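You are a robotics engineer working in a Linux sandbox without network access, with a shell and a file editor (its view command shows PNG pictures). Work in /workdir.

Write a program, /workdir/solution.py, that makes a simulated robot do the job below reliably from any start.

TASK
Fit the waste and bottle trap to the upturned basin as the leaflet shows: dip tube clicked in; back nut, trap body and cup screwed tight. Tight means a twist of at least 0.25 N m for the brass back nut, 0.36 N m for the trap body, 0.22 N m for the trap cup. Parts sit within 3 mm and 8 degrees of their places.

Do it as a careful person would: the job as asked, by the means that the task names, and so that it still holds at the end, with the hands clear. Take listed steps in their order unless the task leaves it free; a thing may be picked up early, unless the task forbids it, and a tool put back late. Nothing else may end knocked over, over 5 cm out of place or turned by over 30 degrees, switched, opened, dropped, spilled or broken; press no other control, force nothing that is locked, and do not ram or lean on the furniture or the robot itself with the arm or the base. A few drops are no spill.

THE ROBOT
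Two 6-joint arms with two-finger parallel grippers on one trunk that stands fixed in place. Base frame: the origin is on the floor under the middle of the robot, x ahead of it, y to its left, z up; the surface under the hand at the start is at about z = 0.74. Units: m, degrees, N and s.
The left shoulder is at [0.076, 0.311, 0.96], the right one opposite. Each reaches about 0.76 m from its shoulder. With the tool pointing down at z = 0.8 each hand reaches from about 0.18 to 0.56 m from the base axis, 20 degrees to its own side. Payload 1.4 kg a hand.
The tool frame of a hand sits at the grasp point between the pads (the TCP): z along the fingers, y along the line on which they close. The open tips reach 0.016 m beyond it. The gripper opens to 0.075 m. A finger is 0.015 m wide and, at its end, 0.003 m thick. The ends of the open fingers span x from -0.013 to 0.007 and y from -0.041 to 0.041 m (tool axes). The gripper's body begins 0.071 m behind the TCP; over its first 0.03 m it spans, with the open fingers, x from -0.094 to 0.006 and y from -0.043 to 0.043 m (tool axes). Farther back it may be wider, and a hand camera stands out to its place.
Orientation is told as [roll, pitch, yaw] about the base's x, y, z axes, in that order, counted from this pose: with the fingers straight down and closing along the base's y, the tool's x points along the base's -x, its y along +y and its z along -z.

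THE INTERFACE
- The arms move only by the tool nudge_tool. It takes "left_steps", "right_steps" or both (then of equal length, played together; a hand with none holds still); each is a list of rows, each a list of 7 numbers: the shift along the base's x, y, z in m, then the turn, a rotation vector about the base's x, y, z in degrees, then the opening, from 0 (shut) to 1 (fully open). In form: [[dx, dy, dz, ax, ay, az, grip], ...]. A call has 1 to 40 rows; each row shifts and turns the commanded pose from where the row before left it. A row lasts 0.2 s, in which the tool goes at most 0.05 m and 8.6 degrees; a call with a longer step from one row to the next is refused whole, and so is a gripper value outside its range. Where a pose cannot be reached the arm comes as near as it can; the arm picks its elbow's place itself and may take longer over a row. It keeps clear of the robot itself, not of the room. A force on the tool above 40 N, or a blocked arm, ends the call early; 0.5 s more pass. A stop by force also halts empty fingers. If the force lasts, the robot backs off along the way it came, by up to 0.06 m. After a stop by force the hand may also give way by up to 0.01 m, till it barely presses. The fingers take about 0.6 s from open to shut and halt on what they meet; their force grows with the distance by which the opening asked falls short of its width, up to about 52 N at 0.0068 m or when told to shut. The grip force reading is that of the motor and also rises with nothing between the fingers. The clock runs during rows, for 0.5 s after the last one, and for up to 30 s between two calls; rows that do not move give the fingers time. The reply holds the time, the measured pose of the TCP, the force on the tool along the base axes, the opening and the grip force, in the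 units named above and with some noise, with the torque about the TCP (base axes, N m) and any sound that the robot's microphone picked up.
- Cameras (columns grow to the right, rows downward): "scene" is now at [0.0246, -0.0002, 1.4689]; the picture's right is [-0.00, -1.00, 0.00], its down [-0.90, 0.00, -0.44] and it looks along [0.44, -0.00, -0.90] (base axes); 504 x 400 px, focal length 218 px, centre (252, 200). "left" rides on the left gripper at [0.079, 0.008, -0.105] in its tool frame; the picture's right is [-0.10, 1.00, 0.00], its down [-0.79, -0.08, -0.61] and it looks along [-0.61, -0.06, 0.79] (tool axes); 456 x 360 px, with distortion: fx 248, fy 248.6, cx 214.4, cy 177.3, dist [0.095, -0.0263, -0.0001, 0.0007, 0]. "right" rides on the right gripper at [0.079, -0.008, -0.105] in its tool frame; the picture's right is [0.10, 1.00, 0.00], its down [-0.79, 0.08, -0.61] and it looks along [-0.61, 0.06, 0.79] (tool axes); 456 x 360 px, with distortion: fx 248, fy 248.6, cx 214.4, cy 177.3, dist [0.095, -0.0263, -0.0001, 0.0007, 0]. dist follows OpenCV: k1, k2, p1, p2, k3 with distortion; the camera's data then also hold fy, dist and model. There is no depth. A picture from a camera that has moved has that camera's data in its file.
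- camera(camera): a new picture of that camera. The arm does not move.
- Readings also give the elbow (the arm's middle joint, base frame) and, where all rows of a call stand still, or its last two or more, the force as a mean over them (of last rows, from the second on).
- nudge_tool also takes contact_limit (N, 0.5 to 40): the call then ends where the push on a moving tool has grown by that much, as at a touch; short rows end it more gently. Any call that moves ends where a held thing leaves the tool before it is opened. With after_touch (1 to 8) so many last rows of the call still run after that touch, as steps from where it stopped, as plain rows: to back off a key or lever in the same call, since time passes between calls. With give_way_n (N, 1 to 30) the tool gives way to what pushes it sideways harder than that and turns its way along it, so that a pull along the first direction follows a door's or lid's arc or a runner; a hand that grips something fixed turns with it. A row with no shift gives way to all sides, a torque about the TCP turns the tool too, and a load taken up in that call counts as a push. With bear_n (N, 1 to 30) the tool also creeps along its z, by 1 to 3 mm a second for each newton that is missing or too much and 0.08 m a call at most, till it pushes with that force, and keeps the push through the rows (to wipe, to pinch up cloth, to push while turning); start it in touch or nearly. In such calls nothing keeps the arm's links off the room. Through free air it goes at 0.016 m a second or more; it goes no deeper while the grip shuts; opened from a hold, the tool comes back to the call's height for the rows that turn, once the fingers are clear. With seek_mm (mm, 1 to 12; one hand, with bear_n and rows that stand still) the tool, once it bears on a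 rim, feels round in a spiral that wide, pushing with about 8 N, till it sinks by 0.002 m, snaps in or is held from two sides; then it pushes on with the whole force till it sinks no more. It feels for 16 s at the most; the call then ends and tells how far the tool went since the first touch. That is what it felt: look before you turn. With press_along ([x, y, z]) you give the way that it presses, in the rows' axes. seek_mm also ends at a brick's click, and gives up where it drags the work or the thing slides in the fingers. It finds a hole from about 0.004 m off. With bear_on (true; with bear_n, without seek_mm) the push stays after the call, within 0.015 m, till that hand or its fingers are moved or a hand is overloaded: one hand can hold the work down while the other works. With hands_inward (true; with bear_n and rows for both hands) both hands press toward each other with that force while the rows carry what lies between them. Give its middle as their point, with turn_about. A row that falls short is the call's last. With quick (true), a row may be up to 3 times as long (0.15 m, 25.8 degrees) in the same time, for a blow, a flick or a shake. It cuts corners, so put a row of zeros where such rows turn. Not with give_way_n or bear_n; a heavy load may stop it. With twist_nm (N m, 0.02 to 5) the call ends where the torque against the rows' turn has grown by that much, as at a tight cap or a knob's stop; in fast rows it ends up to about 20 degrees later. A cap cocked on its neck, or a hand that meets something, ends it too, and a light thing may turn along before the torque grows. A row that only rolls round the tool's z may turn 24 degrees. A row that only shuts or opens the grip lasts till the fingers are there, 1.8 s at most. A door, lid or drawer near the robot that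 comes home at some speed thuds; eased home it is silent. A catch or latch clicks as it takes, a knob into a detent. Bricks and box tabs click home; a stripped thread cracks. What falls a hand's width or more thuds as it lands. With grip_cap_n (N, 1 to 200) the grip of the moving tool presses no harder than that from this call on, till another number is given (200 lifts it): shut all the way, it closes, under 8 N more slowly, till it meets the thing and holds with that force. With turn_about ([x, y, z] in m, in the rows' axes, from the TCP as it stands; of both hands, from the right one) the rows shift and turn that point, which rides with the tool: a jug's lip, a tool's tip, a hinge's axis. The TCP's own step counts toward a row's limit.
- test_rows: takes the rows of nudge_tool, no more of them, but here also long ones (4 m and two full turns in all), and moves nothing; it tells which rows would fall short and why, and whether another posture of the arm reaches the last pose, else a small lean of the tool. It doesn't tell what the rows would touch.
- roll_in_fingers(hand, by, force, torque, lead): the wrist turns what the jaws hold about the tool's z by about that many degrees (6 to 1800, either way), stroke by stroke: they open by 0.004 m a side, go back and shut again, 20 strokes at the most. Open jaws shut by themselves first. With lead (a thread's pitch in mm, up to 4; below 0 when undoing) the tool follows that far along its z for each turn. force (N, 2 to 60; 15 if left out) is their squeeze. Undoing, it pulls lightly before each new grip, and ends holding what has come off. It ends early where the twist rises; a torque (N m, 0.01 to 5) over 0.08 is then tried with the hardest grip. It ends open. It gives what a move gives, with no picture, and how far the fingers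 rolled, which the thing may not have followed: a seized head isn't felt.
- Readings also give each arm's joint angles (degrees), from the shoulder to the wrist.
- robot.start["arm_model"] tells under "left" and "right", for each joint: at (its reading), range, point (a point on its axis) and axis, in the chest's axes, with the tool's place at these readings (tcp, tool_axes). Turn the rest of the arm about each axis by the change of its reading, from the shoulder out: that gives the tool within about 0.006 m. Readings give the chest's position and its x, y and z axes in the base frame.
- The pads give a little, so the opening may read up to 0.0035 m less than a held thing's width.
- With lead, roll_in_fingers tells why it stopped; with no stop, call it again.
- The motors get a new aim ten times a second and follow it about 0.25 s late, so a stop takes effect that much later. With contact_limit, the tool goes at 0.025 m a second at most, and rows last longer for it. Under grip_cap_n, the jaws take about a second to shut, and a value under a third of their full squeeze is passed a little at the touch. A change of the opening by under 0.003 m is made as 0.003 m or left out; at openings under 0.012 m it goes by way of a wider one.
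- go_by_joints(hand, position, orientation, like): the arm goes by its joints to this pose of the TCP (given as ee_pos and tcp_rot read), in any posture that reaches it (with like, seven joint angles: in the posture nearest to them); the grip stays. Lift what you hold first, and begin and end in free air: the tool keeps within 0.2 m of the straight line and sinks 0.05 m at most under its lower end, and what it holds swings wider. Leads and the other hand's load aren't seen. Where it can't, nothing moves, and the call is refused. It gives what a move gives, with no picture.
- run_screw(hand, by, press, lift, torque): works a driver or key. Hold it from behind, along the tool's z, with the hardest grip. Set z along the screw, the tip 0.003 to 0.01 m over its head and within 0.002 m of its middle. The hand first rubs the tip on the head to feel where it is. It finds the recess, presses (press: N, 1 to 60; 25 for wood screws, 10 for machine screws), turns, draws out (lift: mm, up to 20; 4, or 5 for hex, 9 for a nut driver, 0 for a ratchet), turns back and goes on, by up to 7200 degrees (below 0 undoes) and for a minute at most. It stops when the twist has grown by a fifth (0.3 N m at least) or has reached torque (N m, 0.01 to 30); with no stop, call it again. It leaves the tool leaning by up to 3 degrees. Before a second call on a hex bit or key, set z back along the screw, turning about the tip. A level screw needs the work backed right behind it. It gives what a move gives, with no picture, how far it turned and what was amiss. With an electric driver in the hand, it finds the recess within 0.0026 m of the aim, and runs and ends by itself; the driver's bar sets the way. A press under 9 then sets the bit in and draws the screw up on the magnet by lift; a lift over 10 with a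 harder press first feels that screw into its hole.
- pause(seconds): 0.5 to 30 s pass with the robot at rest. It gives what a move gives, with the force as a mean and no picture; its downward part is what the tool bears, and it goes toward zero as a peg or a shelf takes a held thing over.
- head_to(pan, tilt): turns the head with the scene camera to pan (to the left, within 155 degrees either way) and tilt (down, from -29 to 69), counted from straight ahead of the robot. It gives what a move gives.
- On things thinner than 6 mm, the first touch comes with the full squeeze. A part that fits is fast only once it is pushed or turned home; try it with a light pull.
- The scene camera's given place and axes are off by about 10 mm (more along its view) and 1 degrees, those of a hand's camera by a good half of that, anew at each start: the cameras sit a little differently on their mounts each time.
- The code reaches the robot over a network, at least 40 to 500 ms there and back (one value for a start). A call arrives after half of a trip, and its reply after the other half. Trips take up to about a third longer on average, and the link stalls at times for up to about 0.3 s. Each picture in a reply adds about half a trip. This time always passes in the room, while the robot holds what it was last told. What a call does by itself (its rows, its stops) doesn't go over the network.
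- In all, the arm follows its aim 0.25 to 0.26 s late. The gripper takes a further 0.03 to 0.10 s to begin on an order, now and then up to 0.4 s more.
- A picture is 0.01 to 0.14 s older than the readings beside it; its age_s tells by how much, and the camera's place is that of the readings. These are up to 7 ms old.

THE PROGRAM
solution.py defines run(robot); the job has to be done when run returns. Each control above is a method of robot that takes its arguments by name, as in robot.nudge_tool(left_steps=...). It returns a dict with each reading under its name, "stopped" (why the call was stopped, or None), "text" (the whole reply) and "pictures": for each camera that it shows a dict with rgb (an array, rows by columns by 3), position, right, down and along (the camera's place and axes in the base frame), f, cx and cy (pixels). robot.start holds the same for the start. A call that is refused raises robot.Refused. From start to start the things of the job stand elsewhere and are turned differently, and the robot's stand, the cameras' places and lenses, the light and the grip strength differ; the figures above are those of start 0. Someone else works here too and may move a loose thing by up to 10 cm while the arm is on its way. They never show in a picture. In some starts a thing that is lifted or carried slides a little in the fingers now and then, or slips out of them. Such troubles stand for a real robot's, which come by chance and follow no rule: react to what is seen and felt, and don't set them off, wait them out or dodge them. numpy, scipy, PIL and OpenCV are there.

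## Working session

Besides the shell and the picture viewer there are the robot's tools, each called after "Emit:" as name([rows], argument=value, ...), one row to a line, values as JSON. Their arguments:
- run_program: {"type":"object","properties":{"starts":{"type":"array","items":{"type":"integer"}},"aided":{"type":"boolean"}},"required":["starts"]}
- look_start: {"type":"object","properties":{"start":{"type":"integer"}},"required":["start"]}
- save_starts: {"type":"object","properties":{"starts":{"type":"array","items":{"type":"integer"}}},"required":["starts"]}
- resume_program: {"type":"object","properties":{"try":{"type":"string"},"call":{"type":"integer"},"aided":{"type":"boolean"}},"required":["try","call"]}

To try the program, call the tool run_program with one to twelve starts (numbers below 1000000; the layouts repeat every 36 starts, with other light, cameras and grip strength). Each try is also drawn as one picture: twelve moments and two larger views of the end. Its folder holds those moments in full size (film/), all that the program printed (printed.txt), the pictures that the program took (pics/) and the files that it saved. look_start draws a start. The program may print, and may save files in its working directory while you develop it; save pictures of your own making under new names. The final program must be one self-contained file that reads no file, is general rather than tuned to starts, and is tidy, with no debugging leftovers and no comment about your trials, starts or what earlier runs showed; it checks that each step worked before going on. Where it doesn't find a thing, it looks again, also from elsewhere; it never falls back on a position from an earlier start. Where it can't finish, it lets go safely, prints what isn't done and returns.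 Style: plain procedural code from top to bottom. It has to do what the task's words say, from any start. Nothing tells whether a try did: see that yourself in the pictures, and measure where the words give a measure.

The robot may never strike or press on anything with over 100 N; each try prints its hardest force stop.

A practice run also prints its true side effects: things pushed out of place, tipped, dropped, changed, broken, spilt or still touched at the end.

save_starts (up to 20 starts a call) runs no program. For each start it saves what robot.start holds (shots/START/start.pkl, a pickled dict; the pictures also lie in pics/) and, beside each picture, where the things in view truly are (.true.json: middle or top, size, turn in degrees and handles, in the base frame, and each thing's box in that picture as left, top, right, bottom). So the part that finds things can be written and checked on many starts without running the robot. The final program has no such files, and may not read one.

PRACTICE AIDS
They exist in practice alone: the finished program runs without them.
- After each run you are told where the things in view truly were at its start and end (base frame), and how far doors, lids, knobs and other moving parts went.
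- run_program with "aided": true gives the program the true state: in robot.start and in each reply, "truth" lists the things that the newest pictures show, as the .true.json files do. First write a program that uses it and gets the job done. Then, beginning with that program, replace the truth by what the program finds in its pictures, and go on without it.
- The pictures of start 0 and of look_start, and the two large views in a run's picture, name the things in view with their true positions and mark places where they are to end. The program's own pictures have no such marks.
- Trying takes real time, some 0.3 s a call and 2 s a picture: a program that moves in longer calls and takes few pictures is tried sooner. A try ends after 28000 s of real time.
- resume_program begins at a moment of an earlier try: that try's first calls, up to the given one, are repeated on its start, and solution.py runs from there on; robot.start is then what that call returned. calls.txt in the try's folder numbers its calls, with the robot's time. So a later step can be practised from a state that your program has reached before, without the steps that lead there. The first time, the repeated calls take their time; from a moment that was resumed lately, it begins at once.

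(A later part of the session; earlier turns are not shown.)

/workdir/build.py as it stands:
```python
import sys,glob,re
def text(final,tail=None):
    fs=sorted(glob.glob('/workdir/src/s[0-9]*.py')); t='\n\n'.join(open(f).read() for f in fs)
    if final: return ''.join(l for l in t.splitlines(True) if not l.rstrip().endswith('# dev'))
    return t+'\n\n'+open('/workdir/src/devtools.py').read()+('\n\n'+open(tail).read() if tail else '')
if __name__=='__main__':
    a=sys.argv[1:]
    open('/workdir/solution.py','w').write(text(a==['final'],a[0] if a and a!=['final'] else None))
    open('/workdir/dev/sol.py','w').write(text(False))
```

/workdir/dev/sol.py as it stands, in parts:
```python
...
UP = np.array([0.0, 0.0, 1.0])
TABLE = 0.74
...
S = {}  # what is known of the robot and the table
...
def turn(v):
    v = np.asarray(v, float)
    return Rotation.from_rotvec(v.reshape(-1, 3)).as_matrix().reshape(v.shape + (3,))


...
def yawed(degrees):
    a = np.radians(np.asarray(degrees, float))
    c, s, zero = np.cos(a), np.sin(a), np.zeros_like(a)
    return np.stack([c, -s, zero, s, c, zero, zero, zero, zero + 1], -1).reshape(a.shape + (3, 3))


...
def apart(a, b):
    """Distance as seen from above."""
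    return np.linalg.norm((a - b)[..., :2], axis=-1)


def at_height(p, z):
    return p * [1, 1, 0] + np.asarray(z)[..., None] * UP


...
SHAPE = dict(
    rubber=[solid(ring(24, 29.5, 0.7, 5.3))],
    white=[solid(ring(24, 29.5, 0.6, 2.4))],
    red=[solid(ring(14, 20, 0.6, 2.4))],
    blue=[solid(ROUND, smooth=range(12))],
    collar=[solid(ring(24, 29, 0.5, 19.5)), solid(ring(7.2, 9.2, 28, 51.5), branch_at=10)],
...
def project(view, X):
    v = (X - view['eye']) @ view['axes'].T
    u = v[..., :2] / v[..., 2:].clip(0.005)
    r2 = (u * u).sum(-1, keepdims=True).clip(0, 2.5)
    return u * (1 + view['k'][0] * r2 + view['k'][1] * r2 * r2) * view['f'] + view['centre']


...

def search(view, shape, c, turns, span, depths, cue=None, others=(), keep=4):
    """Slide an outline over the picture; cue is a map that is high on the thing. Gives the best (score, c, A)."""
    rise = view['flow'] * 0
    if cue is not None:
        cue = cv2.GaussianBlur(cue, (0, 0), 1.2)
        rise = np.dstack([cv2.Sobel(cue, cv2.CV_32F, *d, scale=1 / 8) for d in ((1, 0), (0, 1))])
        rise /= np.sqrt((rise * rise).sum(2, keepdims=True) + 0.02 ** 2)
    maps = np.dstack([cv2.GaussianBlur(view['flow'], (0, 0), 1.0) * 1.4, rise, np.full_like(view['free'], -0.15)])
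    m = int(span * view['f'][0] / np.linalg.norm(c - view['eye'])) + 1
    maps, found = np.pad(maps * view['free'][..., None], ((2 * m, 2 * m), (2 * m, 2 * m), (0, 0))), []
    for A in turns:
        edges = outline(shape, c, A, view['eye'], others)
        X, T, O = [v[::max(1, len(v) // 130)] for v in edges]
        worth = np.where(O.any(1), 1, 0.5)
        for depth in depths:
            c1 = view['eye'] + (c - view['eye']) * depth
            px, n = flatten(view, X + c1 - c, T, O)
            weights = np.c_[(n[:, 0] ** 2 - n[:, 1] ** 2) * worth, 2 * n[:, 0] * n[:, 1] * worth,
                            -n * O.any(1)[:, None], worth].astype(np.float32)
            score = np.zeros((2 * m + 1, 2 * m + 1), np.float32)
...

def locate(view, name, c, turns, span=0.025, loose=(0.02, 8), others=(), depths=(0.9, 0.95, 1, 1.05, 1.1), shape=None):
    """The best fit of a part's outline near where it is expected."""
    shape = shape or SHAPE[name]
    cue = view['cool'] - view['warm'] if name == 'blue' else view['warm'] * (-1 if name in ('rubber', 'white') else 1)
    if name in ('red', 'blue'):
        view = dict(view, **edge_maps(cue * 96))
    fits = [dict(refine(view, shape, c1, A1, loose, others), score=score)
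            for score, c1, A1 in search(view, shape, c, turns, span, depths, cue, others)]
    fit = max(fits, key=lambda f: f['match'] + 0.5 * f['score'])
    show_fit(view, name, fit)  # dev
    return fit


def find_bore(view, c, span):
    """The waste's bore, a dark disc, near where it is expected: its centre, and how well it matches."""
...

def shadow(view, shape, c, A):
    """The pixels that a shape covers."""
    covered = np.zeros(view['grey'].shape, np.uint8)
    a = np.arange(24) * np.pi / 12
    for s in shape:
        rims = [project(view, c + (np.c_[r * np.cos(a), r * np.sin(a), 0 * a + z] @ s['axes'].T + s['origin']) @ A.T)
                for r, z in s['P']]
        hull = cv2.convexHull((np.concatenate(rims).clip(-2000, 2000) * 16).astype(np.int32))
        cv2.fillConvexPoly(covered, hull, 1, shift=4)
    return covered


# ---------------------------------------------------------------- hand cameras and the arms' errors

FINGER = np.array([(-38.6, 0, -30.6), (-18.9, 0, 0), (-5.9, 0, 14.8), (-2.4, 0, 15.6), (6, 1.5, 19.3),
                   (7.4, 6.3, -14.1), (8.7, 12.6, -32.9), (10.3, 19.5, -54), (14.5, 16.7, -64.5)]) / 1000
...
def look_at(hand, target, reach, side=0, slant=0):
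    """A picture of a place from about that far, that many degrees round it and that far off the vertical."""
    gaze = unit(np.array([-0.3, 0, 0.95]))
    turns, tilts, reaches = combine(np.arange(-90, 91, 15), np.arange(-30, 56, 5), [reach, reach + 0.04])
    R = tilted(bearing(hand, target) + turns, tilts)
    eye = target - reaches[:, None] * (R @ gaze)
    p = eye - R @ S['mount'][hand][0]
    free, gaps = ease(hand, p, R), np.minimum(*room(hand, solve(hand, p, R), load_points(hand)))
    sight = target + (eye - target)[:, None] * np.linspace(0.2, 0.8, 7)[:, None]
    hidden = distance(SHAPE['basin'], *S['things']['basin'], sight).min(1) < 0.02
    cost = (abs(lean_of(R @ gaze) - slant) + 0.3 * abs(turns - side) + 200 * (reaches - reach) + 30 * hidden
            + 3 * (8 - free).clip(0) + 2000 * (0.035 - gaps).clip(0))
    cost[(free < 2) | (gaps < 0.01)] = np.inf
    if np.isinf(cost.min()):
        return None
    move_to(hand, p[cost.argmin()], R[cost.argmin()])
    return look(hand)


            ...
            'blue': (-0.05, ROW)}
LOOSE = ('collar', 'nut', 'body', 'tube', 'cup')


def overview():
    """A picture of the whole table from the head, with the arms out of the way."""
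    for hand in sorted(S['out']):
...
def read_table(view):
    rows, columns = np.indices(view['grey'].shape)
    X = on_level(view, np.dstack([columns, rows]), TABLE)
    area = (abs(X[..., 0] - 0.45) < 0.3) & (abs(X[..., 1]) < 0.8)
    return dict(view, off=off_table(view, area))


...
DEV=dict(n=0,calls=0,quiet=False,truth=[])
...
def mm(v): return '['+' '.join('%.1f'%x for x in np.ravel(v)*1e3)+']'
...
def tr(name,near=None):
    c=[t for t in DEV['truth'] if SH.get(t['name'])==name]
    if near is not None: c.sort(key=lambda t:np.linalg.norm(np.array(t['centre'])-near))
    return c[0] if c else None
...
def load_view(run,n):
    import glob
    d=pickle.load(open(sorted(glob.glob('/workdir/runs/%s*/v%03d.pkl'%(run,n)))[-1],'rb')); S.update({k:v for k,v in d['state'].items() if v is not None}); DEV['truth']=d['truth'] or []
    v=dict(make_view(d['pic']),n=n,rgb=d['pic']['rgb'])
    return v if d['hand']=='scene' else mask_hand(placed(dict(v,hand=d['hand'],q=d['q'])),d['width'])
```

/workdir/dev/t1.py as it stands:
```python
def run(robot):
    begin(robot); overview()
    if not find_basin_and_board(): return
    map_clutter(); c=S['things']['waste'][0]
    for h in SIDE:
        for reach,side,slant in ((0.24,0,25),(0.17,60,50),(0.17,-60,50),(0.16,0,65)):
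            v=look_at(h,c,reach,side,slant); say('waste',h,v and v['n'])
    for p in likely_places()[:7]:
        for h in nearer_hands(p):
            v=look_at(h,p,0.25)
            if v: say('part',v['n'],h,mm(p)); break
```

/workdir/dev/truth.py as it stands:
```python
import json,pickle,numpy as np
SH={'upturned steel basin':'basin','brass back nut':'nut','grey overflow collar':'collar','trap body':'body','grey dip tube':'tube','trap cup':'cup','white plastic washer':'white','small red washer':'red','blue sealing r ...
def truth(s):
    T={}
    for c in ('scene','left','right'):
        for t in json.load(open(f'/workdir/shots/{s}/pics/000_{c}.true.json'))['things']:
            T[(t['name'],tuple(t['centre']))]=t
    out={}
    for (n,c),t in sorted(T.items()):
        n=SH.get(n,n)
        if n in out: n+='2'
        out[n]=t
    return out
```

View /workdir/dev/z.png

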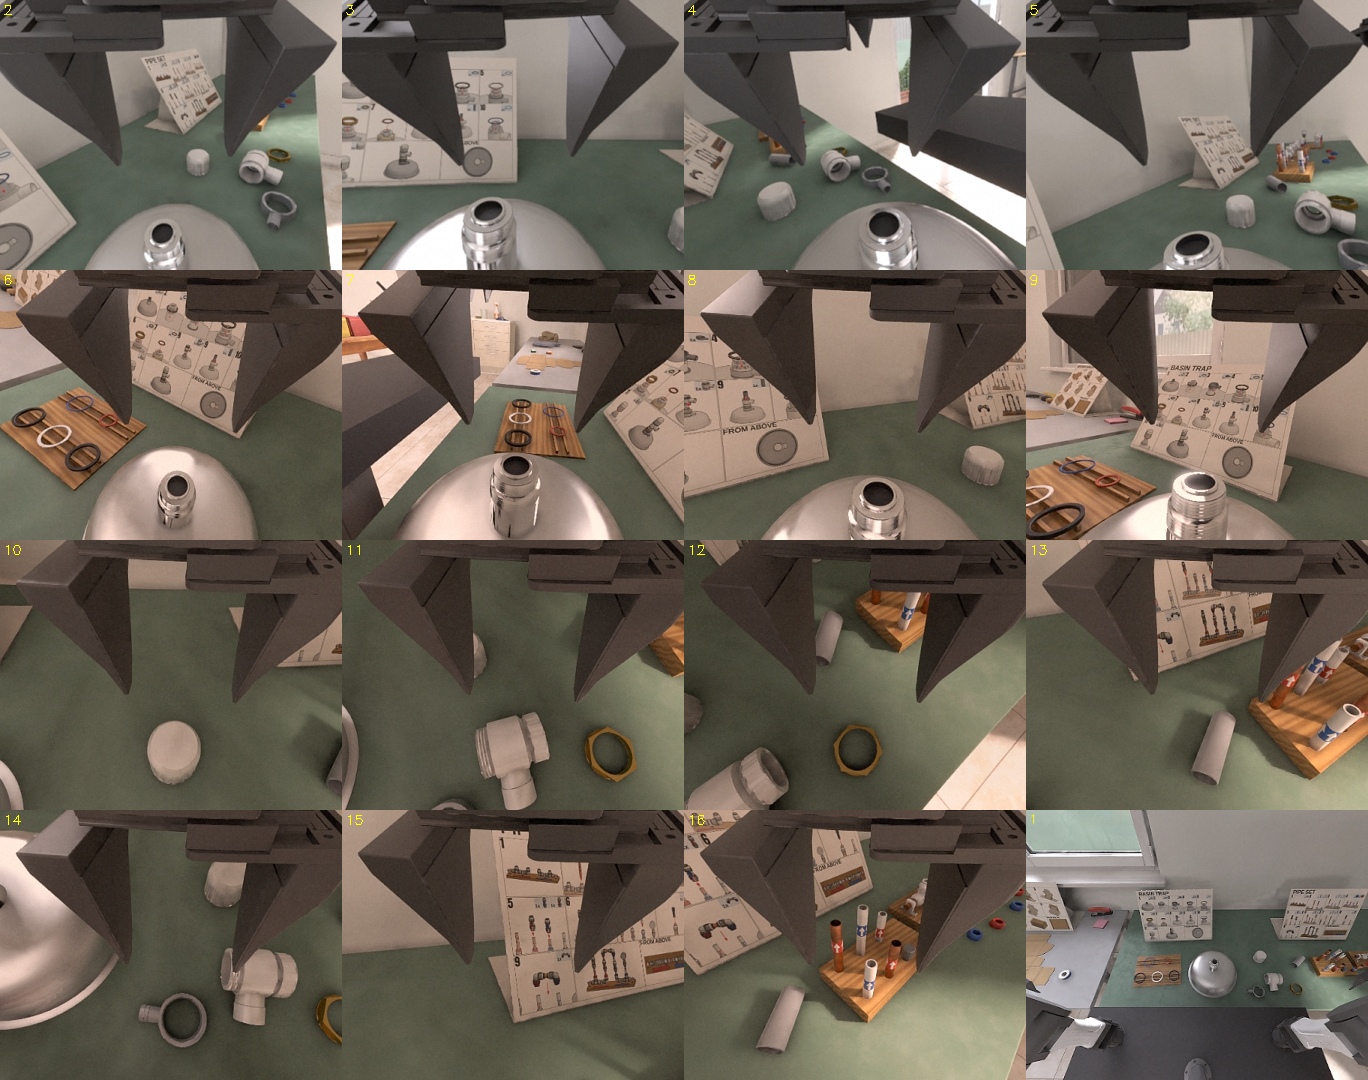

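```bash
cd /workdir; cat dev/e2.py | cut -c1-220; cat dev/e3.py | cut -c1-220
```

```text
from plan import *
from truth import truth
import os
def things_from_truth(noise=0.0):
    s=int(os.getcwd().split('start')[-1])%36; T0=truth(s); th=S['things']
    for t in S['reply']['truth']:
        n=SH.get(t['name'])
        if n and n!='rubber': T0[n]=t
    rub=sorted([T0[k]['centre'] for k in('rubber','rubber2') if k in T0],key=lambda c:c[1])
    for k,c in zip(('first rubber','second rubber'),rub): th[k]=(np.r_[c[:2],0.754],np.eye(3))
    for n,t in T0.items():
        c=np.array(t['centre']); A=yawed(t['yaw'])
        if n in('white','red','blue','nut','cup'): th[n]=(np.r_[c[:2],LEVEL[n]],A)
        if n=='collar': th[n]=(np.r_[c[:2],TABLE]-A[:,0]*0.0115,A)
        if n=='basin': th['basin']=th['waste']=(np.r_[c[:2],0.872],np.eye(3))
    A=yawed(T0['white']['yaw']); S['board']=(np.r_[th['white'][0][:2],TABLE]+A[:,1]*0.046,A)
    S['busy']='right'
    return T0
# kind: width across the jaws, height of the pinch, opening that holds it (soft rings) or grip force
GRIP=dict(rubber=(0.059,0.003,0.048),white=(0.059,0.0015,15),red=(0.04,0.0015,0.032),blue=(0.06,0.002,0.049),
  collar=(0.058,0.012,20),nut=(0.053,0.0075,20),cup=(0.06,0.028,20),body=(0.05,0.065,30),tube=(0.032,0.068,20))
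def tip_depth(tilt):
    t=np.radians(tilt); return 0.0165*np.cos(t)+0.0068*abs(np.sin(t))
def pinch_pose(point,heading,tilt,under):
    """Tool pose that has the point between the blades, with the tips that far under it."""
    R=tilted(heading,tilt); t=np.radians(tilt); x=0.0055*np.sin(t)
    z=(tip_depth(tilt)-under-x*np.sin(t))/np.cos(t)
    return point-R[...,0]*x[...,None]-R[...,2]*z[...,None],R
def choose_ring_grasp(hand,key,heights):
    c,A=S['things'][key]; name=kind(key); w=S['things']['waste'][0]
    H,Tl,U=[g.ravel() for g in np.meshgrid(np.arange(-180,180,5.),np.arange(-10,51,5.),[0.0065,0.0035,0.0005])]
    p,R=pinch_pose(c+UP*GRIP[name][1],H,Tl,U+GRIP[name][1])
    e=np.minimum(ease(hand,p,R),ease(hand,p+UP*0.05,R)); ok=e>2; H,Tl,U,p,R,e=[v[ok] for v in(H,Tl,U,p,R,e)]
    there=np.min([ease(hand,*pinch_pose(w+UP*z,bearing(hand,w)+0*Tl,Tl,U)) for z in heights],0)
    ground,near=[],[]
    for o in (min(OPEN,GRIP[name][0]+0.016),GRIP[name][0]-0.005,GRIP[name][2]-0.001 if GRIP[name][2]<1 else GRIP[name][0]-0.003):
        pts=hand_points(o); X=in_room(pts,p,R)
        flat=X.copy(); flat[...,2]-=0.001; side=[gap_to_ground(flat+d)-pts[:,3] for d in np.array([[.002,0,0],[-.002,0,0],[0,.002,0],[0,-.002,0]])]
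        ground.append(np.min(side,(0,2))); near.append((gap_to_things(X,[key])-pts[:,3]*0.9).min(1))
    ground=np.min(ground,0); near=np.min(near,0)
    cost=abs(Tl-12)*0.1+(12-e).clip(0)*0.5+(10-there).clip(0)*1.0+(0.0065-U)*900+(-ground).clip(0)*5000+(0.005-near).clip(0)*3000+abs(wrap(H-bearing(hand,c)))*0.01
    k=cost.argmin(); say('  grasp',key,hand,'head',H[k],'tilt',Tl[k],'under',U[k],'ease %.0f %.0f ground %.4f near %.3f cost %.1f'%(e[k],there[k],ground[k],near[k],cost[k]))
    return H[k],Tl[k],U[k]+GRIP[name][1]
def sight(hand,key,span=0.025):
    c,A=S['things'][key]; name=kind(key); v=look(hand,key); f=locate(v,name,c,[A]+([A@yawed(30)] if name=='nut' else []),span)
    if f['fit']>0.55:
        c1=record(v,key,LEVEL[name],f); p,R=true_pose(hand,v['q']); M=R@v['R'].T
        c=p+M@(f['c']-v['p']); x=(M@f['A'])[:,0]; S['things'][key]=(c,yawed(np.degrees(np.arctan2(x[1],x[0]))))
    say('  sight',v['n'],key,'%.2f'%f['fit'],((f['c']-c)*1e3).round(1),np.degrees(f['A'][:2,2]).round(1),(c*1e3).round(1))
    return f
def survey(hand,key):
    for a,t,z in ((0,10,0.08),(50,30,0.06),(-50,30,0.06),(0,40,0.05)):
        c=S['things'][key][0]+UP*z
        for dt in (0,10,-10,20,-20,30):
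            R=tilted(bearing(hand,c)+a,min(t+dt,48))
            if ease(hand,c,R)>4: move_to(hand,c,R); sight(hand,key); break
def squeeze(hand,name):
    hold=GRIP[name][2]
    if hold<1: set_grip(hand,hold,7,grip_cap_n=15)
    else:
        set_grip(hand,GRIP[name][0]+0.004,2,grip_cap_n=200); set_grip(hand,0,7,grip_cap_n=hold)
def held_shape(hand,name):
    if GRIP[name][2]>1: return SHAPE[name]
    k=min(1,(width(hand)+0.0005)/GRIP[name][0]); return [solid(**dict(PROF[name][0],oval=(1+0.35*(1-k),k)))]
def check_held(hand,v=None,others=()):
    key,c,A=S['held'][hand]; name=kind(key); v=v or look(hand,'held')
    f=locate(v,name,v['p']+v['R']@c,[v['R']@A],0.006,(0.004,4),others,(0.98,1,1.02),held_shape(hand,name))
    c1,A1=(f['c']-v['p'])@v['R'],v['R'].T@f['A']
    say('  held',v['n'],'%.2f'%f['fit'],(c1*1e3).round(1),'moved',((c1-c)*1e3).round(1),np.degrees(turn_of(A1@A.T)).round(1),'w',width(hand))
    if f['fit']>0.4: S['held'][hand]=(key,c1,A1)
    return f
def descend(hand,p,R,above=0.01):
    go(hand,p+UP*above,R,step=0.006)
    if np.hypot(*(pose(hand)[0]-p)[:2])>0.001: go(hand,p+UP*above*0.7,R)
    go(hand,p,R,step=0.004,free=False)
def pick(hand,key,heading,tilt,under):
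    name=kind(key); at=lambda:pinch_pose(S['things'][key][0]+UP*GRIP[name][1],heading,np.float64(tilt),under)
    p,R=at(); S['grip'][hand]=min(1,(GRIP[name][0]+0.016)/OPEN); move_to(hand,p+UP*0.05,R); sight(hand,key)
    p,R=at(); go(hand,p+UP*0.024,R); sight(hand,key)
    p,R=at(); descend(hand,p,R); p1,R1=pose(hand); say('  at',((p1-p)*1e3).round(1),S['reply'][hand+'_contact_force'])
    squeeze(hand,name); c,A=S['things'].pop(key)
    if name not in('collar','nut','body'): A=yawed(heading)
    c=(c-p1)@R1; c[1]=0; S['held'][hand]=(key,c,R1.T@A)
    go(hand,p+UP*0.04,R,step=0.008); return check_held(hand)
def tool_for(hand,c,heading):
    key,c0,A0=S['held'][hand]; up=A0[:,2]; R=tilted(heading,np.degrees(np.arctan2(-up[0],-up[2]))); R=turn(np.cross(R@up,UP))@R
    return c-R@c0,R
def see_waste(hand,tag='waste'):
    v=look(hand,tag); c=S['things']['waste'][0]; f=locate(v,'waste',c,[np.eye(3)],0.02,(0.02,0.3))
    c=on_level(v,project(v,f['c']),0.872); say('  waste',v['n'],'%.2f'%f['fit'],(f['c']*1e3).round(1),(c*1e3).round(1))
    S['things']['waste']=S['things']['basin']=(c,np.eye(3)); return v,f
from e2 import *
GRIP['rubber']=(0.059,0.003,0.0445)
def tr(name,near=None):
    t=T(name,near); return None if t is None else np.array(t['centre'])
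def rel(h,name,tag=''):
    look(h,tag); b=tr('basin'); t=T(name,np.r_[b[:2],S.get('zhint',0.87)]); d=np.array(t['centre'])-b*[1,1,0]
    say('  rel',S['npic'],tag,name,(d*1e3).round(0),'tilt',t['tilt'],'yaw',t['yaw'],'| basin',(b[:2]*1e3).round(0),T('basin')['yaw'],'F',S['reply'][h+'_contact_force'],'w',width(h)); return d
def bring(h,z,off=(0,0),heading=None):
    """truth-based: held thing's middle to height z over the waste"""
    key=S['held'][h][0]; name=kind(key); w=S['things']['waste'][0]; hd=bearing(h,w) if heading is None else heading; S['zhint']=z
    p,R=tool_for(h,np.r_[w[:2],z+0.015],hd); move_to(h,p,R); check_held(h); p,R=tool_for(h,np.r_[w[:2],z+0.015],hd); go(h,p,R)
    for k in range(4):
        look(h); b=tr('basin'); d=tr(name,np.r_[b[:2],z])-np.r_[b[:2]+off,z]
        if np.hypot(*d[:2])<0.0006 and k: break
        go(h,pose(h)[0]-d*[1,1,0]-UP*0.001,R)
    p=pose(h)[0]; go(h,p-UP*d[2],R,step=0.004,free=False); return p-UP*d[2],R
# kind: width across the jaws, height of the pinch, hold; TIP: heights of the fingertips over the part's foot
GRIP.update(collar=(0.058,0.012,15),nut=(0.053,0.0075,20),cup=(0.06,0.028,15))
TIP=dict(collar=0.005,nut=0.0035,cup=0.018,body=0.0595,tube=0.058)
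def choose_grasp(hand,key,heights):
    c,A=S['things'][key]; name=kind(key); w=S['things']['waste'][0]; yaw=np.degrees(np.arctan2(A[1,0],A[0,0]))
    H,Tl=[g.ravel() for g in np.meshgrid(yaw+30+np.arange(-180,180,60. if name=='nut' else 5.),np.arange(-10,51,5.))]; U=0*H+GRIP[name][1]-TIP[name]
    p,R=pinch_pose(c+UP*GRIP[name][1],H,Tl,U)
    e=np.minimum(ease(hand,p,R),ease(hand,p+UP*0.05,R)); ok=e>2; H,Tl,U,p,R,e=[v[ok] for v in(H,Tl,U,p,R,e)]
    there=np.min([ease(hand,*pinch_pose(w+UP*z,bearing(hand,w)+0*Tl,Tl,U)) for z in heights],0)
    pts=hand_points(min(OPEN,GRIP[name][0]+0.016)); X=in_room(pts,p,R)
    near=(gap_to_things(X)-pts[:,3]*0.9).min(1); ground=(gap_to_ground(X)-pts[:,3]).min(1)
    cost=abs(Tl-12)*0.1+(12-e).clip(0)*0.5+(10-there).clip(0)*1.0+(-ground).clip(0)*5000+(0.005-near).clip(0)*3000+abs(wrap(H-bearing(hand,c)))*0.01
    k=cost.argmin(); say('  grasp',key,hand,'head %.0f'%H[k],'tilt',Tl[k],'ease %.0f %.0f ground %.4f near %.3f cost %.1f'%(e[k],there[k],ground[k],near[k],cost[k]))
    return H[k],Tl[k],U[k]
def comb(h,p,R,z):
    """p: tool place with the fingers over the waste; push down until the tips are at z"""
    go(h,np.r_[p[:2],0.895],R); set_grip(h,0.0505); t=np.degrees(np.arccos(-R[2,2]))
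    ok=go(h,np.r_[p[:2],z+tip_depth(t)],R,step=0.006,free=False,contact_limit=8); return ok
def onto(h,key,off,z,top=0.888):
    name=kind(key); g=(choose_ring_grasp if name in('white','rubber','red','blue') else choose_grasp)(h,key,(top-0.872+0.02,z-0.872)); pick(h,key,*g)
    p,R=bring(h,top,off); rel(h,name,'there'); S['zhint']=z
    go(h,p+UP*(z-top),R,step=0.005,free=False,contact_limit=8); rel(h,name,'down'); return p,R
def let_go(h,p,R):
    name=kind(S['held'].pop(h)[0]); set_grip(h,OPEN,grip_cap_n=200); go(h,p+UP*0.02,R); rel(h,name,'away')
def save(n): pickle.dump({k:v for k,v in S.items() if k not in('robot',)},open('/workdir/dev/state_%s.pkl'%n,'wb'))
def restore(robot,n): S.update(pickle.load(open('/workdir/dev/state_%s.pkl'%n,'rb')),robot=robot,npic=0); S.setdefault('lag',{hand:LAG.copy() for hand in SIDE})
def arc(h,axis,p,R,deg,dz=0,step=8,**o):
    n=int(abs(deg)/step)+1; u=np.arange(1,n+1)/n; Y=yawed(u*deg); ps=axis+Y@(p-axis)+u[:,None]*dz*UP; Rs=Y@R
    ok=follow(h,solve(h,ps,Rs),**o); return ps[-1],Rs[-1],ok
def rep(h,name,tag):
    look(h,tag); b=T('basin'); t=T(name); r=S['reply']; p,R=pose(h)
    say(tag,S['npic'],name,((np.array(t['centre'])-np.array(b['centre'])*[1,1,0])*1e3).round(0).astype(int),'t',t['tilt'],'yaw',t['yaw'],'hd %.0f z %.1f'%(np.degrees(np.arctan2(-R[0,1],R[1,1])),p[2]*1e3),'B',b['centre'][
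LEVEL.update(body=TABLE,tube=TABLE); GRIP.update(body=(0.052,0.065,30),tube=(0.032,0.066,20),red=(0.04,0.0015,0.029),blue=(0.06,0.002,0.038))
def lying(name,yaw):
    z=yawed(yaw)[:,0]; x=np.cross(UP,z); return turn(z*np.radians(-12.5*(name=='body')))@np.c_[x,np.cross(z,x),z]
def sight_lying(h,key):
    c,A=S['things'][key]; v=look(h,key); f=locate(v,key,c,[A],0.02); z=f['A'][:,2]
    A=lying(key,np.degrees(np.arctan2(z[1],z[0]))); m=f['c']+z*0.035; S['things'][key]=(np.r_[m[:2],c[2]]-A[:,2]*0.035,A); say('  lying',v['n'],'%.2f'%f['fit'],(f['c']*1e3).round(1),z.round(3))
EDGE=np.array([(x,0,z) for z in np.arange(16,-17,-2.) for x in(7,np.interp(-z,[-16,-12,-8,0,8,16],[-6,-8,-12,-19,-24,-29]))])/1000
def lying_pose(key,flip,tau,depth,limit):
    """tool leaning tau toward the part's foot; blade reaches down to `limit` along the axis"""
    c,A=S['things'][key]; a=A[:,2]; yaw=np.degrees(np.arctan2(a[1],a[0])); R=tilted(yaw if flip else yaw+180,-tau if flip else tau)
    E=EDGE@R.T; dz=-depth-E[:,2].min(); near=E[:,2]+dz<0.014
    return c+UP*dz+a*(limit-(E[near]@a).min()),R
def stand_up(h,key,spot,flip=0,tau=40):
    d,lim=(0.008,0.0595) if key=='body' else (0.008,0.052)
    p,R=lying_pose(key,flip,tau,d,lim); S['grip'][h]=min(1,(GRIP[key][0]+0.02)/OPEN); say('ease',ease(h,p,R)); move_to(h,p+UP*0.06,R); sight_lying(h,key)
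    p,R=lying_pose(key,flip,tau,d,lim); go(h,p+UP*0.04,R); sight_lying(h,key); p,R=lying_pose(key,flip,tau,d,lim); descend(h,p,R,0.03)
    p1,R1=pose(h); squeeze(h,key); c,A=S['things'].pop(key); c=(c-p1)@R1; c[1]=0; S['held'][h]=(key,c,R1.T@A); say('w',width(h),((p1-p)*1e3).round(1))
    go(h,p+UP*0.07,R,step=0.008); check_held(h)
    b=bearing(h,spot); H=np.arange(-180,180,10.)+b; e=[min(ease(h,*tool_for(h,spot+UP*z,k)) for z in(0,0.06)) for k in H]; H=H[np.argmax(e)]; say('place',H-b,max(e))
    move_to(h,*tool_for(h,spot+UP*0.06,H)); check_held(h); p,R=tool_for(h,spot,H); go(h,p+UP*0.01,R); go(h,p-UP*0.002,R,step=0.003,free=False,contact_limit=5); rep(h,key,'down')
    key,c,A=S['held'].pop(h); p,R=pose(h); x=(R@A)[:,0]; S['things'][key]=(np.r_[(p+R@c)[:2],TABLE],yawed(np.degrees(np.arctan2(x[1],x[0]))))
    set_grip(h,OPEN,grip_cap_n=200); go(h,p+UP*0.05,R); rep(h,key,'stood')
def around(h,z,heading,tilt=15,off=(0,0)):
    """truth-free pose with tips at z around the waste"""
    return pinch_pose(np.r_[S['axis']+off,z+0.004],heading,np.float64(tilt),0.004)
def screw(h,name,base,strokes=14,limit=0.3):
    key,c,A=S['held'][h]; p,R=pose(h); axis=p+R@c; p=p-UP*0.002; half=GRIP[name][0]
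    dz=pose(h)[0][2]-T(name)['centre'][2]
    p,R,ok=arc(h,axis,p,R,-60,free=False); rep(h,name,'first')
    for k in range(strokes):
        set_grip(h,OPEN,grip_cap_n=200); p[2]=T(name)['centre'][2]+dz
        p,R,ok=arc(h,axis,p,R,120); settle(h,p,R); squeeze(h,name)
        p1,R1,ok=arc(h,axis,p,R,-120,-0.001,3.2,free=False,twist_nm=limit); rep(h,name,'turned')
        if not ok: break
        p,R=p1,R1
    set_grip(h,0,5,grip_cap_n=50); p,R=pose(h); out=[]
    for j in range(5):
        p,R,ok=arc(h,axis,p,R,-3,free=False); look(h); out.append('%.2f/%d/%d'%(S['reply'][h+'_wrist_torque'][2],T(name)['yaw'],T('basin')['yaw']))
    say(*out); return p,R
def twirl(h,axis,z0,z1,h0,h1,rows=12,free=False,**o):
    """held thing's foot along the axis from z0 to z1 while the heading goes h0 -> h1"""
    ps,Rs=zip(*[tool_for(h,np.r_[axis[:2],z],k) for z,k in zip(np.linspace(z0,z1,rows+1),np.linspace(h0,h1,rows+1))])
    qs=solve(h,np.array(ps),np.array(Rs)); return follow(h,np.vstack([qs[:1],qs[:1],qs]),free=free,**o)
def held_at(h):
    key,c,A=S['held'][h]; p,R=pose(h); return p+R@c
```

```bash
cd /workdir; python3 - <<'E'
s=open('src/s2_vision.py').read()
s=s.replace("def search(view, shape, c, turns, span, depths, cue=None, others=(), keep=4):","def search(view, shape, poses, span, depths, cue, others=(), keep=4):")
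s=s.replace("""    rise = view['flow'] * 0
    if cue is not None:
        cue = cv2.GaussianBlur(cue, (0, 0), 1.2)
        rise = np.dstack([cv2.Sobel(cue, cv2.CV_32F, *d, scale=1 / 8) for d in ((1, 0), (0, 1))])
        rise /= np.sqrt((rise * rise).sum(2, keepdims=True) + 0.02 ** 2)
""","""    cue = cv2.GaussianBlur(cue, (0, 0), 1.2)
    rise = np.dstack([cv2.Sobel(cue, cv2.CV_32F, *d, scale=1 / 8) for d in ((1, 0), (0, 1))])
    rise /= np.sqrt((rise * rise).sum(2, keepdims=True) + 0.02 ** 2)
""")
s=s.replace("""    m = int(span * view['f'][0] / np.linalg.norm(c - view['eye'])) + 1
    maps, found""","""    m = int(span * view['f'][0] / np.linalg.norm(poses[0][0] - view['eye'])) + 1
    maps, found""")
s=s.replace("""    for A in turns:
        edges = outline""","""    for c, A in poses:
        edges = outline""")
s=s.replace("def locate(view, name, c, turns, span=0.025,","def locate(view, name, poses, span=0.025,")
s=s.replace("search(view, shape, c, turns, span, depths, cue, others)]","search(view, shape, poses, span, depths, cue, others)]")
open('src/s2_vision.py','w').write(s)
s=open('src/s3_room.py').read()
s=s.replace("np.array([-0.3, 0, 0.95])","np.array([-0.37, 0, 0.93])")
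open('src/s3_room.py','w').write(s)
s=open('src/s4_find.py').read()
s+='''

def lying_at(name, middle, yaw):
    """The pose of the trap body or the dip tube on its side."""
    z = yawed(yaw)[:, 0]
    x = np.cross(UP, z)
    A = turn(z * np.radians(DROOP[name])) @ np.c_[x, np.cross(z, x), z]
    return at_height(middle, TABLE + AXIS_HEIGHT[name]) - z * HEIGHT[name] / 2, A


def ways_to_rest(name, place):
    if name in DROOP:
        return [lying_at(name, place, yaw) for yaw in range(0, SYMMETRY[name] or 180, 15)]
    return [(at_height(place, TABLE), yawed(yaw)) for yaw in range(0, SYMMETRY[name] or 1, 20)]
'''
s=s.replace("LOOSE = ('collar', 'nut', 'body', 'tube', 'cup')\n","""LOOSE = ('collar', 'nut', 'body', 'tube', 'cup')
HEIGHT = dict(rubber=0.006, white=0.003, red=0.003, blue=0.004, collar=0.02, nut=0.011, body=0.07, tube=0.08, cup=0.048)
SYMMETRY = dict.fromkeys(HEIGHT, 0) | dict(collar=360, nut=60, body=360)  # degrees after which a part looks the same
AXIS_HEIGHT, DROOP = dict(body=0.0294, tube=0.016), dict(body=-12.5, tube=0)  # of the parts that lie on their side
""")
open('src/s4_find.py','w').write(s)
E
python3 build.py dev/t1.py
cat > dev/d4.py <<'E'
import sys,re,glob; sys.path.insert(0,'/workdir/dev')
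from sol import *
DEV['quiet']=True
for run in sys.argv[1:]:
    log=open(sorted(glob.glob('/workdir/runs/%s*'%run))[-1]+'/log.txt').read()
    for h,n in re.findall(r'waste (\w+) (\d+)',log):
        v=load_view(run,int(n)); c=S['things']['waste'][0]; f=find_bore(v,c,0.06); t=tr('basin')
        print(run,n,h,'%.2f'%f['match'],mm(f['c']-np.r_[t['centre'][:2],.872]) if t else mm(f['c']-c))
    for n,p in re.findall(r'part (\d+) \w+ \[(.*)\]',log):
        v=load_view(run,int(n)); p=np.array(p.split(),float)/1e3; o=[]; t0=time.time()
        for name in LOOSE:
            f=locate(v,name,ways_to_rest(name,p),0.045,depths=(0.93,1,1.07)); t=tr(name); m=f['c']+f['A'][:,2]*HEIGHT[name]/2
            o.append('%s%s %.2f/%.2f/%d'%('*' if t and apart(m,np.array(t['centre']))<0.035 else '',name,f['match'],f['score'],f['seen']))
        print(n,*o,'%.1fs'%(time.time()-t0))
E
python3 dev/d4.py 046_start35 046_start2 | cut -c1-150
```

```text
046_start35 2 left 0.94 [9.1 17.1 -21.7]
046_start35 3 left 0.79 [15.3 20.2 -10.1]
046_start35 4 left 0.65 [-0.4 13.5 -7.0]
046_start35 5 left 0.38 [12.8 4.5 -22.4]
046_start35 6 right 1.00 [-2.4 1.3 -6.9]
046_start35 7 right 0.96 [0.9 1.6 1.5]
046_start35 8 right 0.92 [-2.1 -4.8 -8.2]
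046_start35 9 right 0.79 [11.5 4.2 -10.4]
10 collar 0.40/0.82/175 nut 0.26/0.58/216 body 0.16/0.50/325 tube 0.24/0.62/117 *cup 0.76/1.51/132 0.9s
11 collar 0.23/0.59/165 nut 0.23/0.56/249 *body 0.77/1.09/246 tube 0.30/0.95/86 cup 0.34/0.71/128 0.8s
12 collar 0.53/1.56/175 *nut 0.65/1.75/256 body 0.14/0.41/239 tube 0.25/0.46/71 cup 0.59/1.58/124 0.8s
13 collar 0.16/0.33/192 nut 0.17/0.41/208 body 0.20/0.40/268 *tube 0.73/1.13/118 cup 0.22/0.51/133 0.8s
14 *collar 0.70/1.40/166 nut 0.67/1.61/237 body 0.21/0.44/323 tube 0.34/0.65/83 cup 0.70/1.55/127 0.8s
15 collar 0.19/0.36/170 nut 0.23/0.39/195 body 0.22/0.45/271 tube 0.42/0.87/120 cup 0.19/0.43/128 0.8s
16 collar 0.23/0.44/175 nut 0.27/0.43/200 body 0.24/0.56/302 tube 0.50/0.91/117 cup 0.21/0.52/130 0.8s
046_start2 2 left 1.00 [2.9 -6.0 -2.5]
046_start2 3 left 1.00 [2.6 -2.3 -1.8]
046_start2 4 left 1.00 [1.8 -2.6 1.1]
046_start2 5 left 1.00 [2.7 -4.2 2.2]
046_start2 6 right 0.85 [4.7 10.1 0.2]
046_start2 7 right 0.90 [4.3 12.2 0.7]
046_start2 8 right 1.00 [-0.5 3.6 -2.5]
046_start2 9 right 1.00 [4.8 5.2 6.1]
10 collar 0.28/0.77/172 nut 0.19/0.59/201 body 0.20/0.63/304 tube 0.35/0.71/118 *cup 0.78/1.71/126 0.8s
11 collar 0.48/1.55/176 *nut 0.64/1.87/224 body 0.14/0.38/280 tube 0.23/0.55/114 cup 0.41/1.31/133 0.8s
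12 collar 0.25/0.58/193 nut 0.25/0.45/201 *body 0.40/0.68/302 tube 0.33/0.85/117 cup 0.26/0.69/129 0.9s
13 *collar 0.55/1.19/162 nut 0.40/0.67/192 body 0.13/0.42/256 tube 0.26/0.67/117 cup 0.34/0.68/121 0.8s
14 collar 0.13/0.27/189 nut 0.18/0.29/192 body 0.21/0.44/181 *tube 0.68/1.15/116 cup 0.15/0.45/122 0.8s
15 collar 0.24/0.34/164 nut 0.23/0.32/193 body 0.16/0.38/287 tube 0.28/0.64/109 cup 0.20/0.33/126 0.8s
16 collar 0.16/0.34/157 nut 0.13/0.31/186 body 0.20/0.43/239 tube 0.42/0.72/119 cup 0.21/0.33/106 0.8s
```

```bash
cd /workdir; python3 - <<'E'
s=open('src/s2_vision.py').read()
old=s[s.index("def shadow(view"):s.index("# ---------------------------------------------------------------- hand cameras")]
new='''def shadow(view, shape, c, A):
    """The pixels that a shape covers."""
    covered = np.zeros(view['grey'].shape, np.uint8)
    a = np.arange(25) * np.pi / 12
    for s in shape:
        rims = [project(view, c + (np.c_[r * np.cos(a), r * np.sin(a), 0 * a + z] @ s['axes'].T + s['origin']) @ A.T)
                for r, z in s['P']]
        rims = (np.array(rims).clip(-2000, 2000) * 16).astype(np.int32)
        for i in range(len(rims)):
            for k in range(24):
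                cv2.fillConvexPoly(covered, cv2.convexHull(rims[[i - 1, i], k:k + 2].reshape(4, 2)), 1, shift=4)
    return covered


'''
s=s.replace(old,new)
open('src/s2_vision.py','w').write(s)
s=open('src/s4_find.py').read()
s+='''

def likeness(view, name, fit):
    """How well a fit agrees with the picture in edges, silhouette and colour: about 1 for the right part."""
    covered = shadow(view, SHAPE[name], fit['c'], fit['A'])
    core, near = cv2.erode(covered, np.ones((3, 3))) > 0, cv2.dilate(covered, np.ones((17, 17))) > 0
    thing, free = view['off'] > 1, view['free'] > 0
    around = near & (cv2.dilate(covered, np.ones((5, 5))) == 0) & free
    if (core & free).sum() < 0.4 * core.sum() + 10:
        return 0.0
    brass = np.median((view['warm'] - view['cool'])[core & free]) - np.median((view['warm'] - view['cool'])[view['off'] < 0.5])
    fit['dbg2'] = thing[core & free].mean(), thing[around].mean(), brass, np.median(view['light'][core & free]) - np.median(view['light'][view['off'] < 0.5])  # dev
    return fit['match']
'''
s=s.replace("""    area = (abs(X[..., 0] - 0.45) < 0.3) & (abs(X[..., 1]) < 0.8)
""","""    area = (abs(X[..., 0] - 0.45) < 0.3) & (abs(X[..., 1]) < 0.8) & (view['free'] > 0)
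""")
open('src/s4_find.py','w').write(s)
E
python3 build.py dev/t1.py
cat > dev/d4.py <<'E'
import sys,re,glob; sys.path.insert(0,'/workdir/dev')
from sol import *
DEV['quiet']=True; ims=[]
for run in sys.argv[1:]:
    log=open(sorted(glob.glob('/workdir/runs/%s*'%run))[-1]+'/log.txt').read()
    for n,p in re.findall(r'part (\d+) \w+ \[(.*)\]',log)[:5]:
        v=read_table(load_view(run,int(n))); p=np.array(p.split(),float)/1e3; o=[]; t0=time.time()
        im=v['rgb'].copy(); im[cv2.Canny((v['off']>1).astype(np.uint8)*255,1,1)>0]=(255,0,0)
        for name in LOOSE:
            f=locate(v,name,ways_to_rest(name,p),0.045,depths=(0.93,1,1.07)); t=tr(name); m=f['c']+f['A'][:,2]*HEIGHT[name]/2; L=likeness(v,name,f); ok=t and apart(m,np.array(t['centre']))<0.035
            if ok or f['match']>0.38: o.append('%s%s %.2f '%('*' if ok else '',name,L)+'/'.join('%.2f'%x for x in f.get('dbg2',())))
            if ok:
                for x in f['dbg'][0]: cv2.circle(im,tuple(np.round(x).astype(int)),0,(0,255,0))
        print(n,*o); ims.append(im[230::-1,330:90:-1,::-1])
cv2.imwrite('/workdir/dev/z.png',np.vstack([np.hstack(ims[i:i+5]) for i in range(0,len(ims),5)]))
E
python3 dev/d4.py 046_start35 046_start2 | cut -c1-150
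```

```text
10 collar 0.40 0.84/0.30/0.06/0.73 *cup 0.76 1.00/0.00/0.06/0.81
11 *body 0.77 1.00/0.00/0.07/0.75
12 collar 0.53 0.75/0.01/0.88/-0.11 *nut 0.65 1.00/0.01/0.94/-0.04 cup 0.59 0.42/0.01/0.09/-0.31
13 *tube 0.73 0.99/0.00/0.02/0.48
14 *collar 0.70 0.88/0.01/-0.01/0.36 nut 0.67 1.00/0.05/-0.01/0.37 cup 0.70 0.35/0.07/0.01/-0.40
10 *cup 0.78 1.00/0.00/0.08/0.78
11 collar 0.48 0.79/0.01/0.85/-0.16 *nut 0.64 0.99/0.01/0.93/-0.12 cup 0.41 0.46/0.02/0.11/-0.28
12 *body 0.40 1.00/0.00/0.07/0.92
13 *collar 0.55 0.93/0.07/0.00/-0.16 nut 0.40 0.50/0.43/0.01/-0.04
14 *tube 0.68 0.93/0.00/0.01/0.16
```

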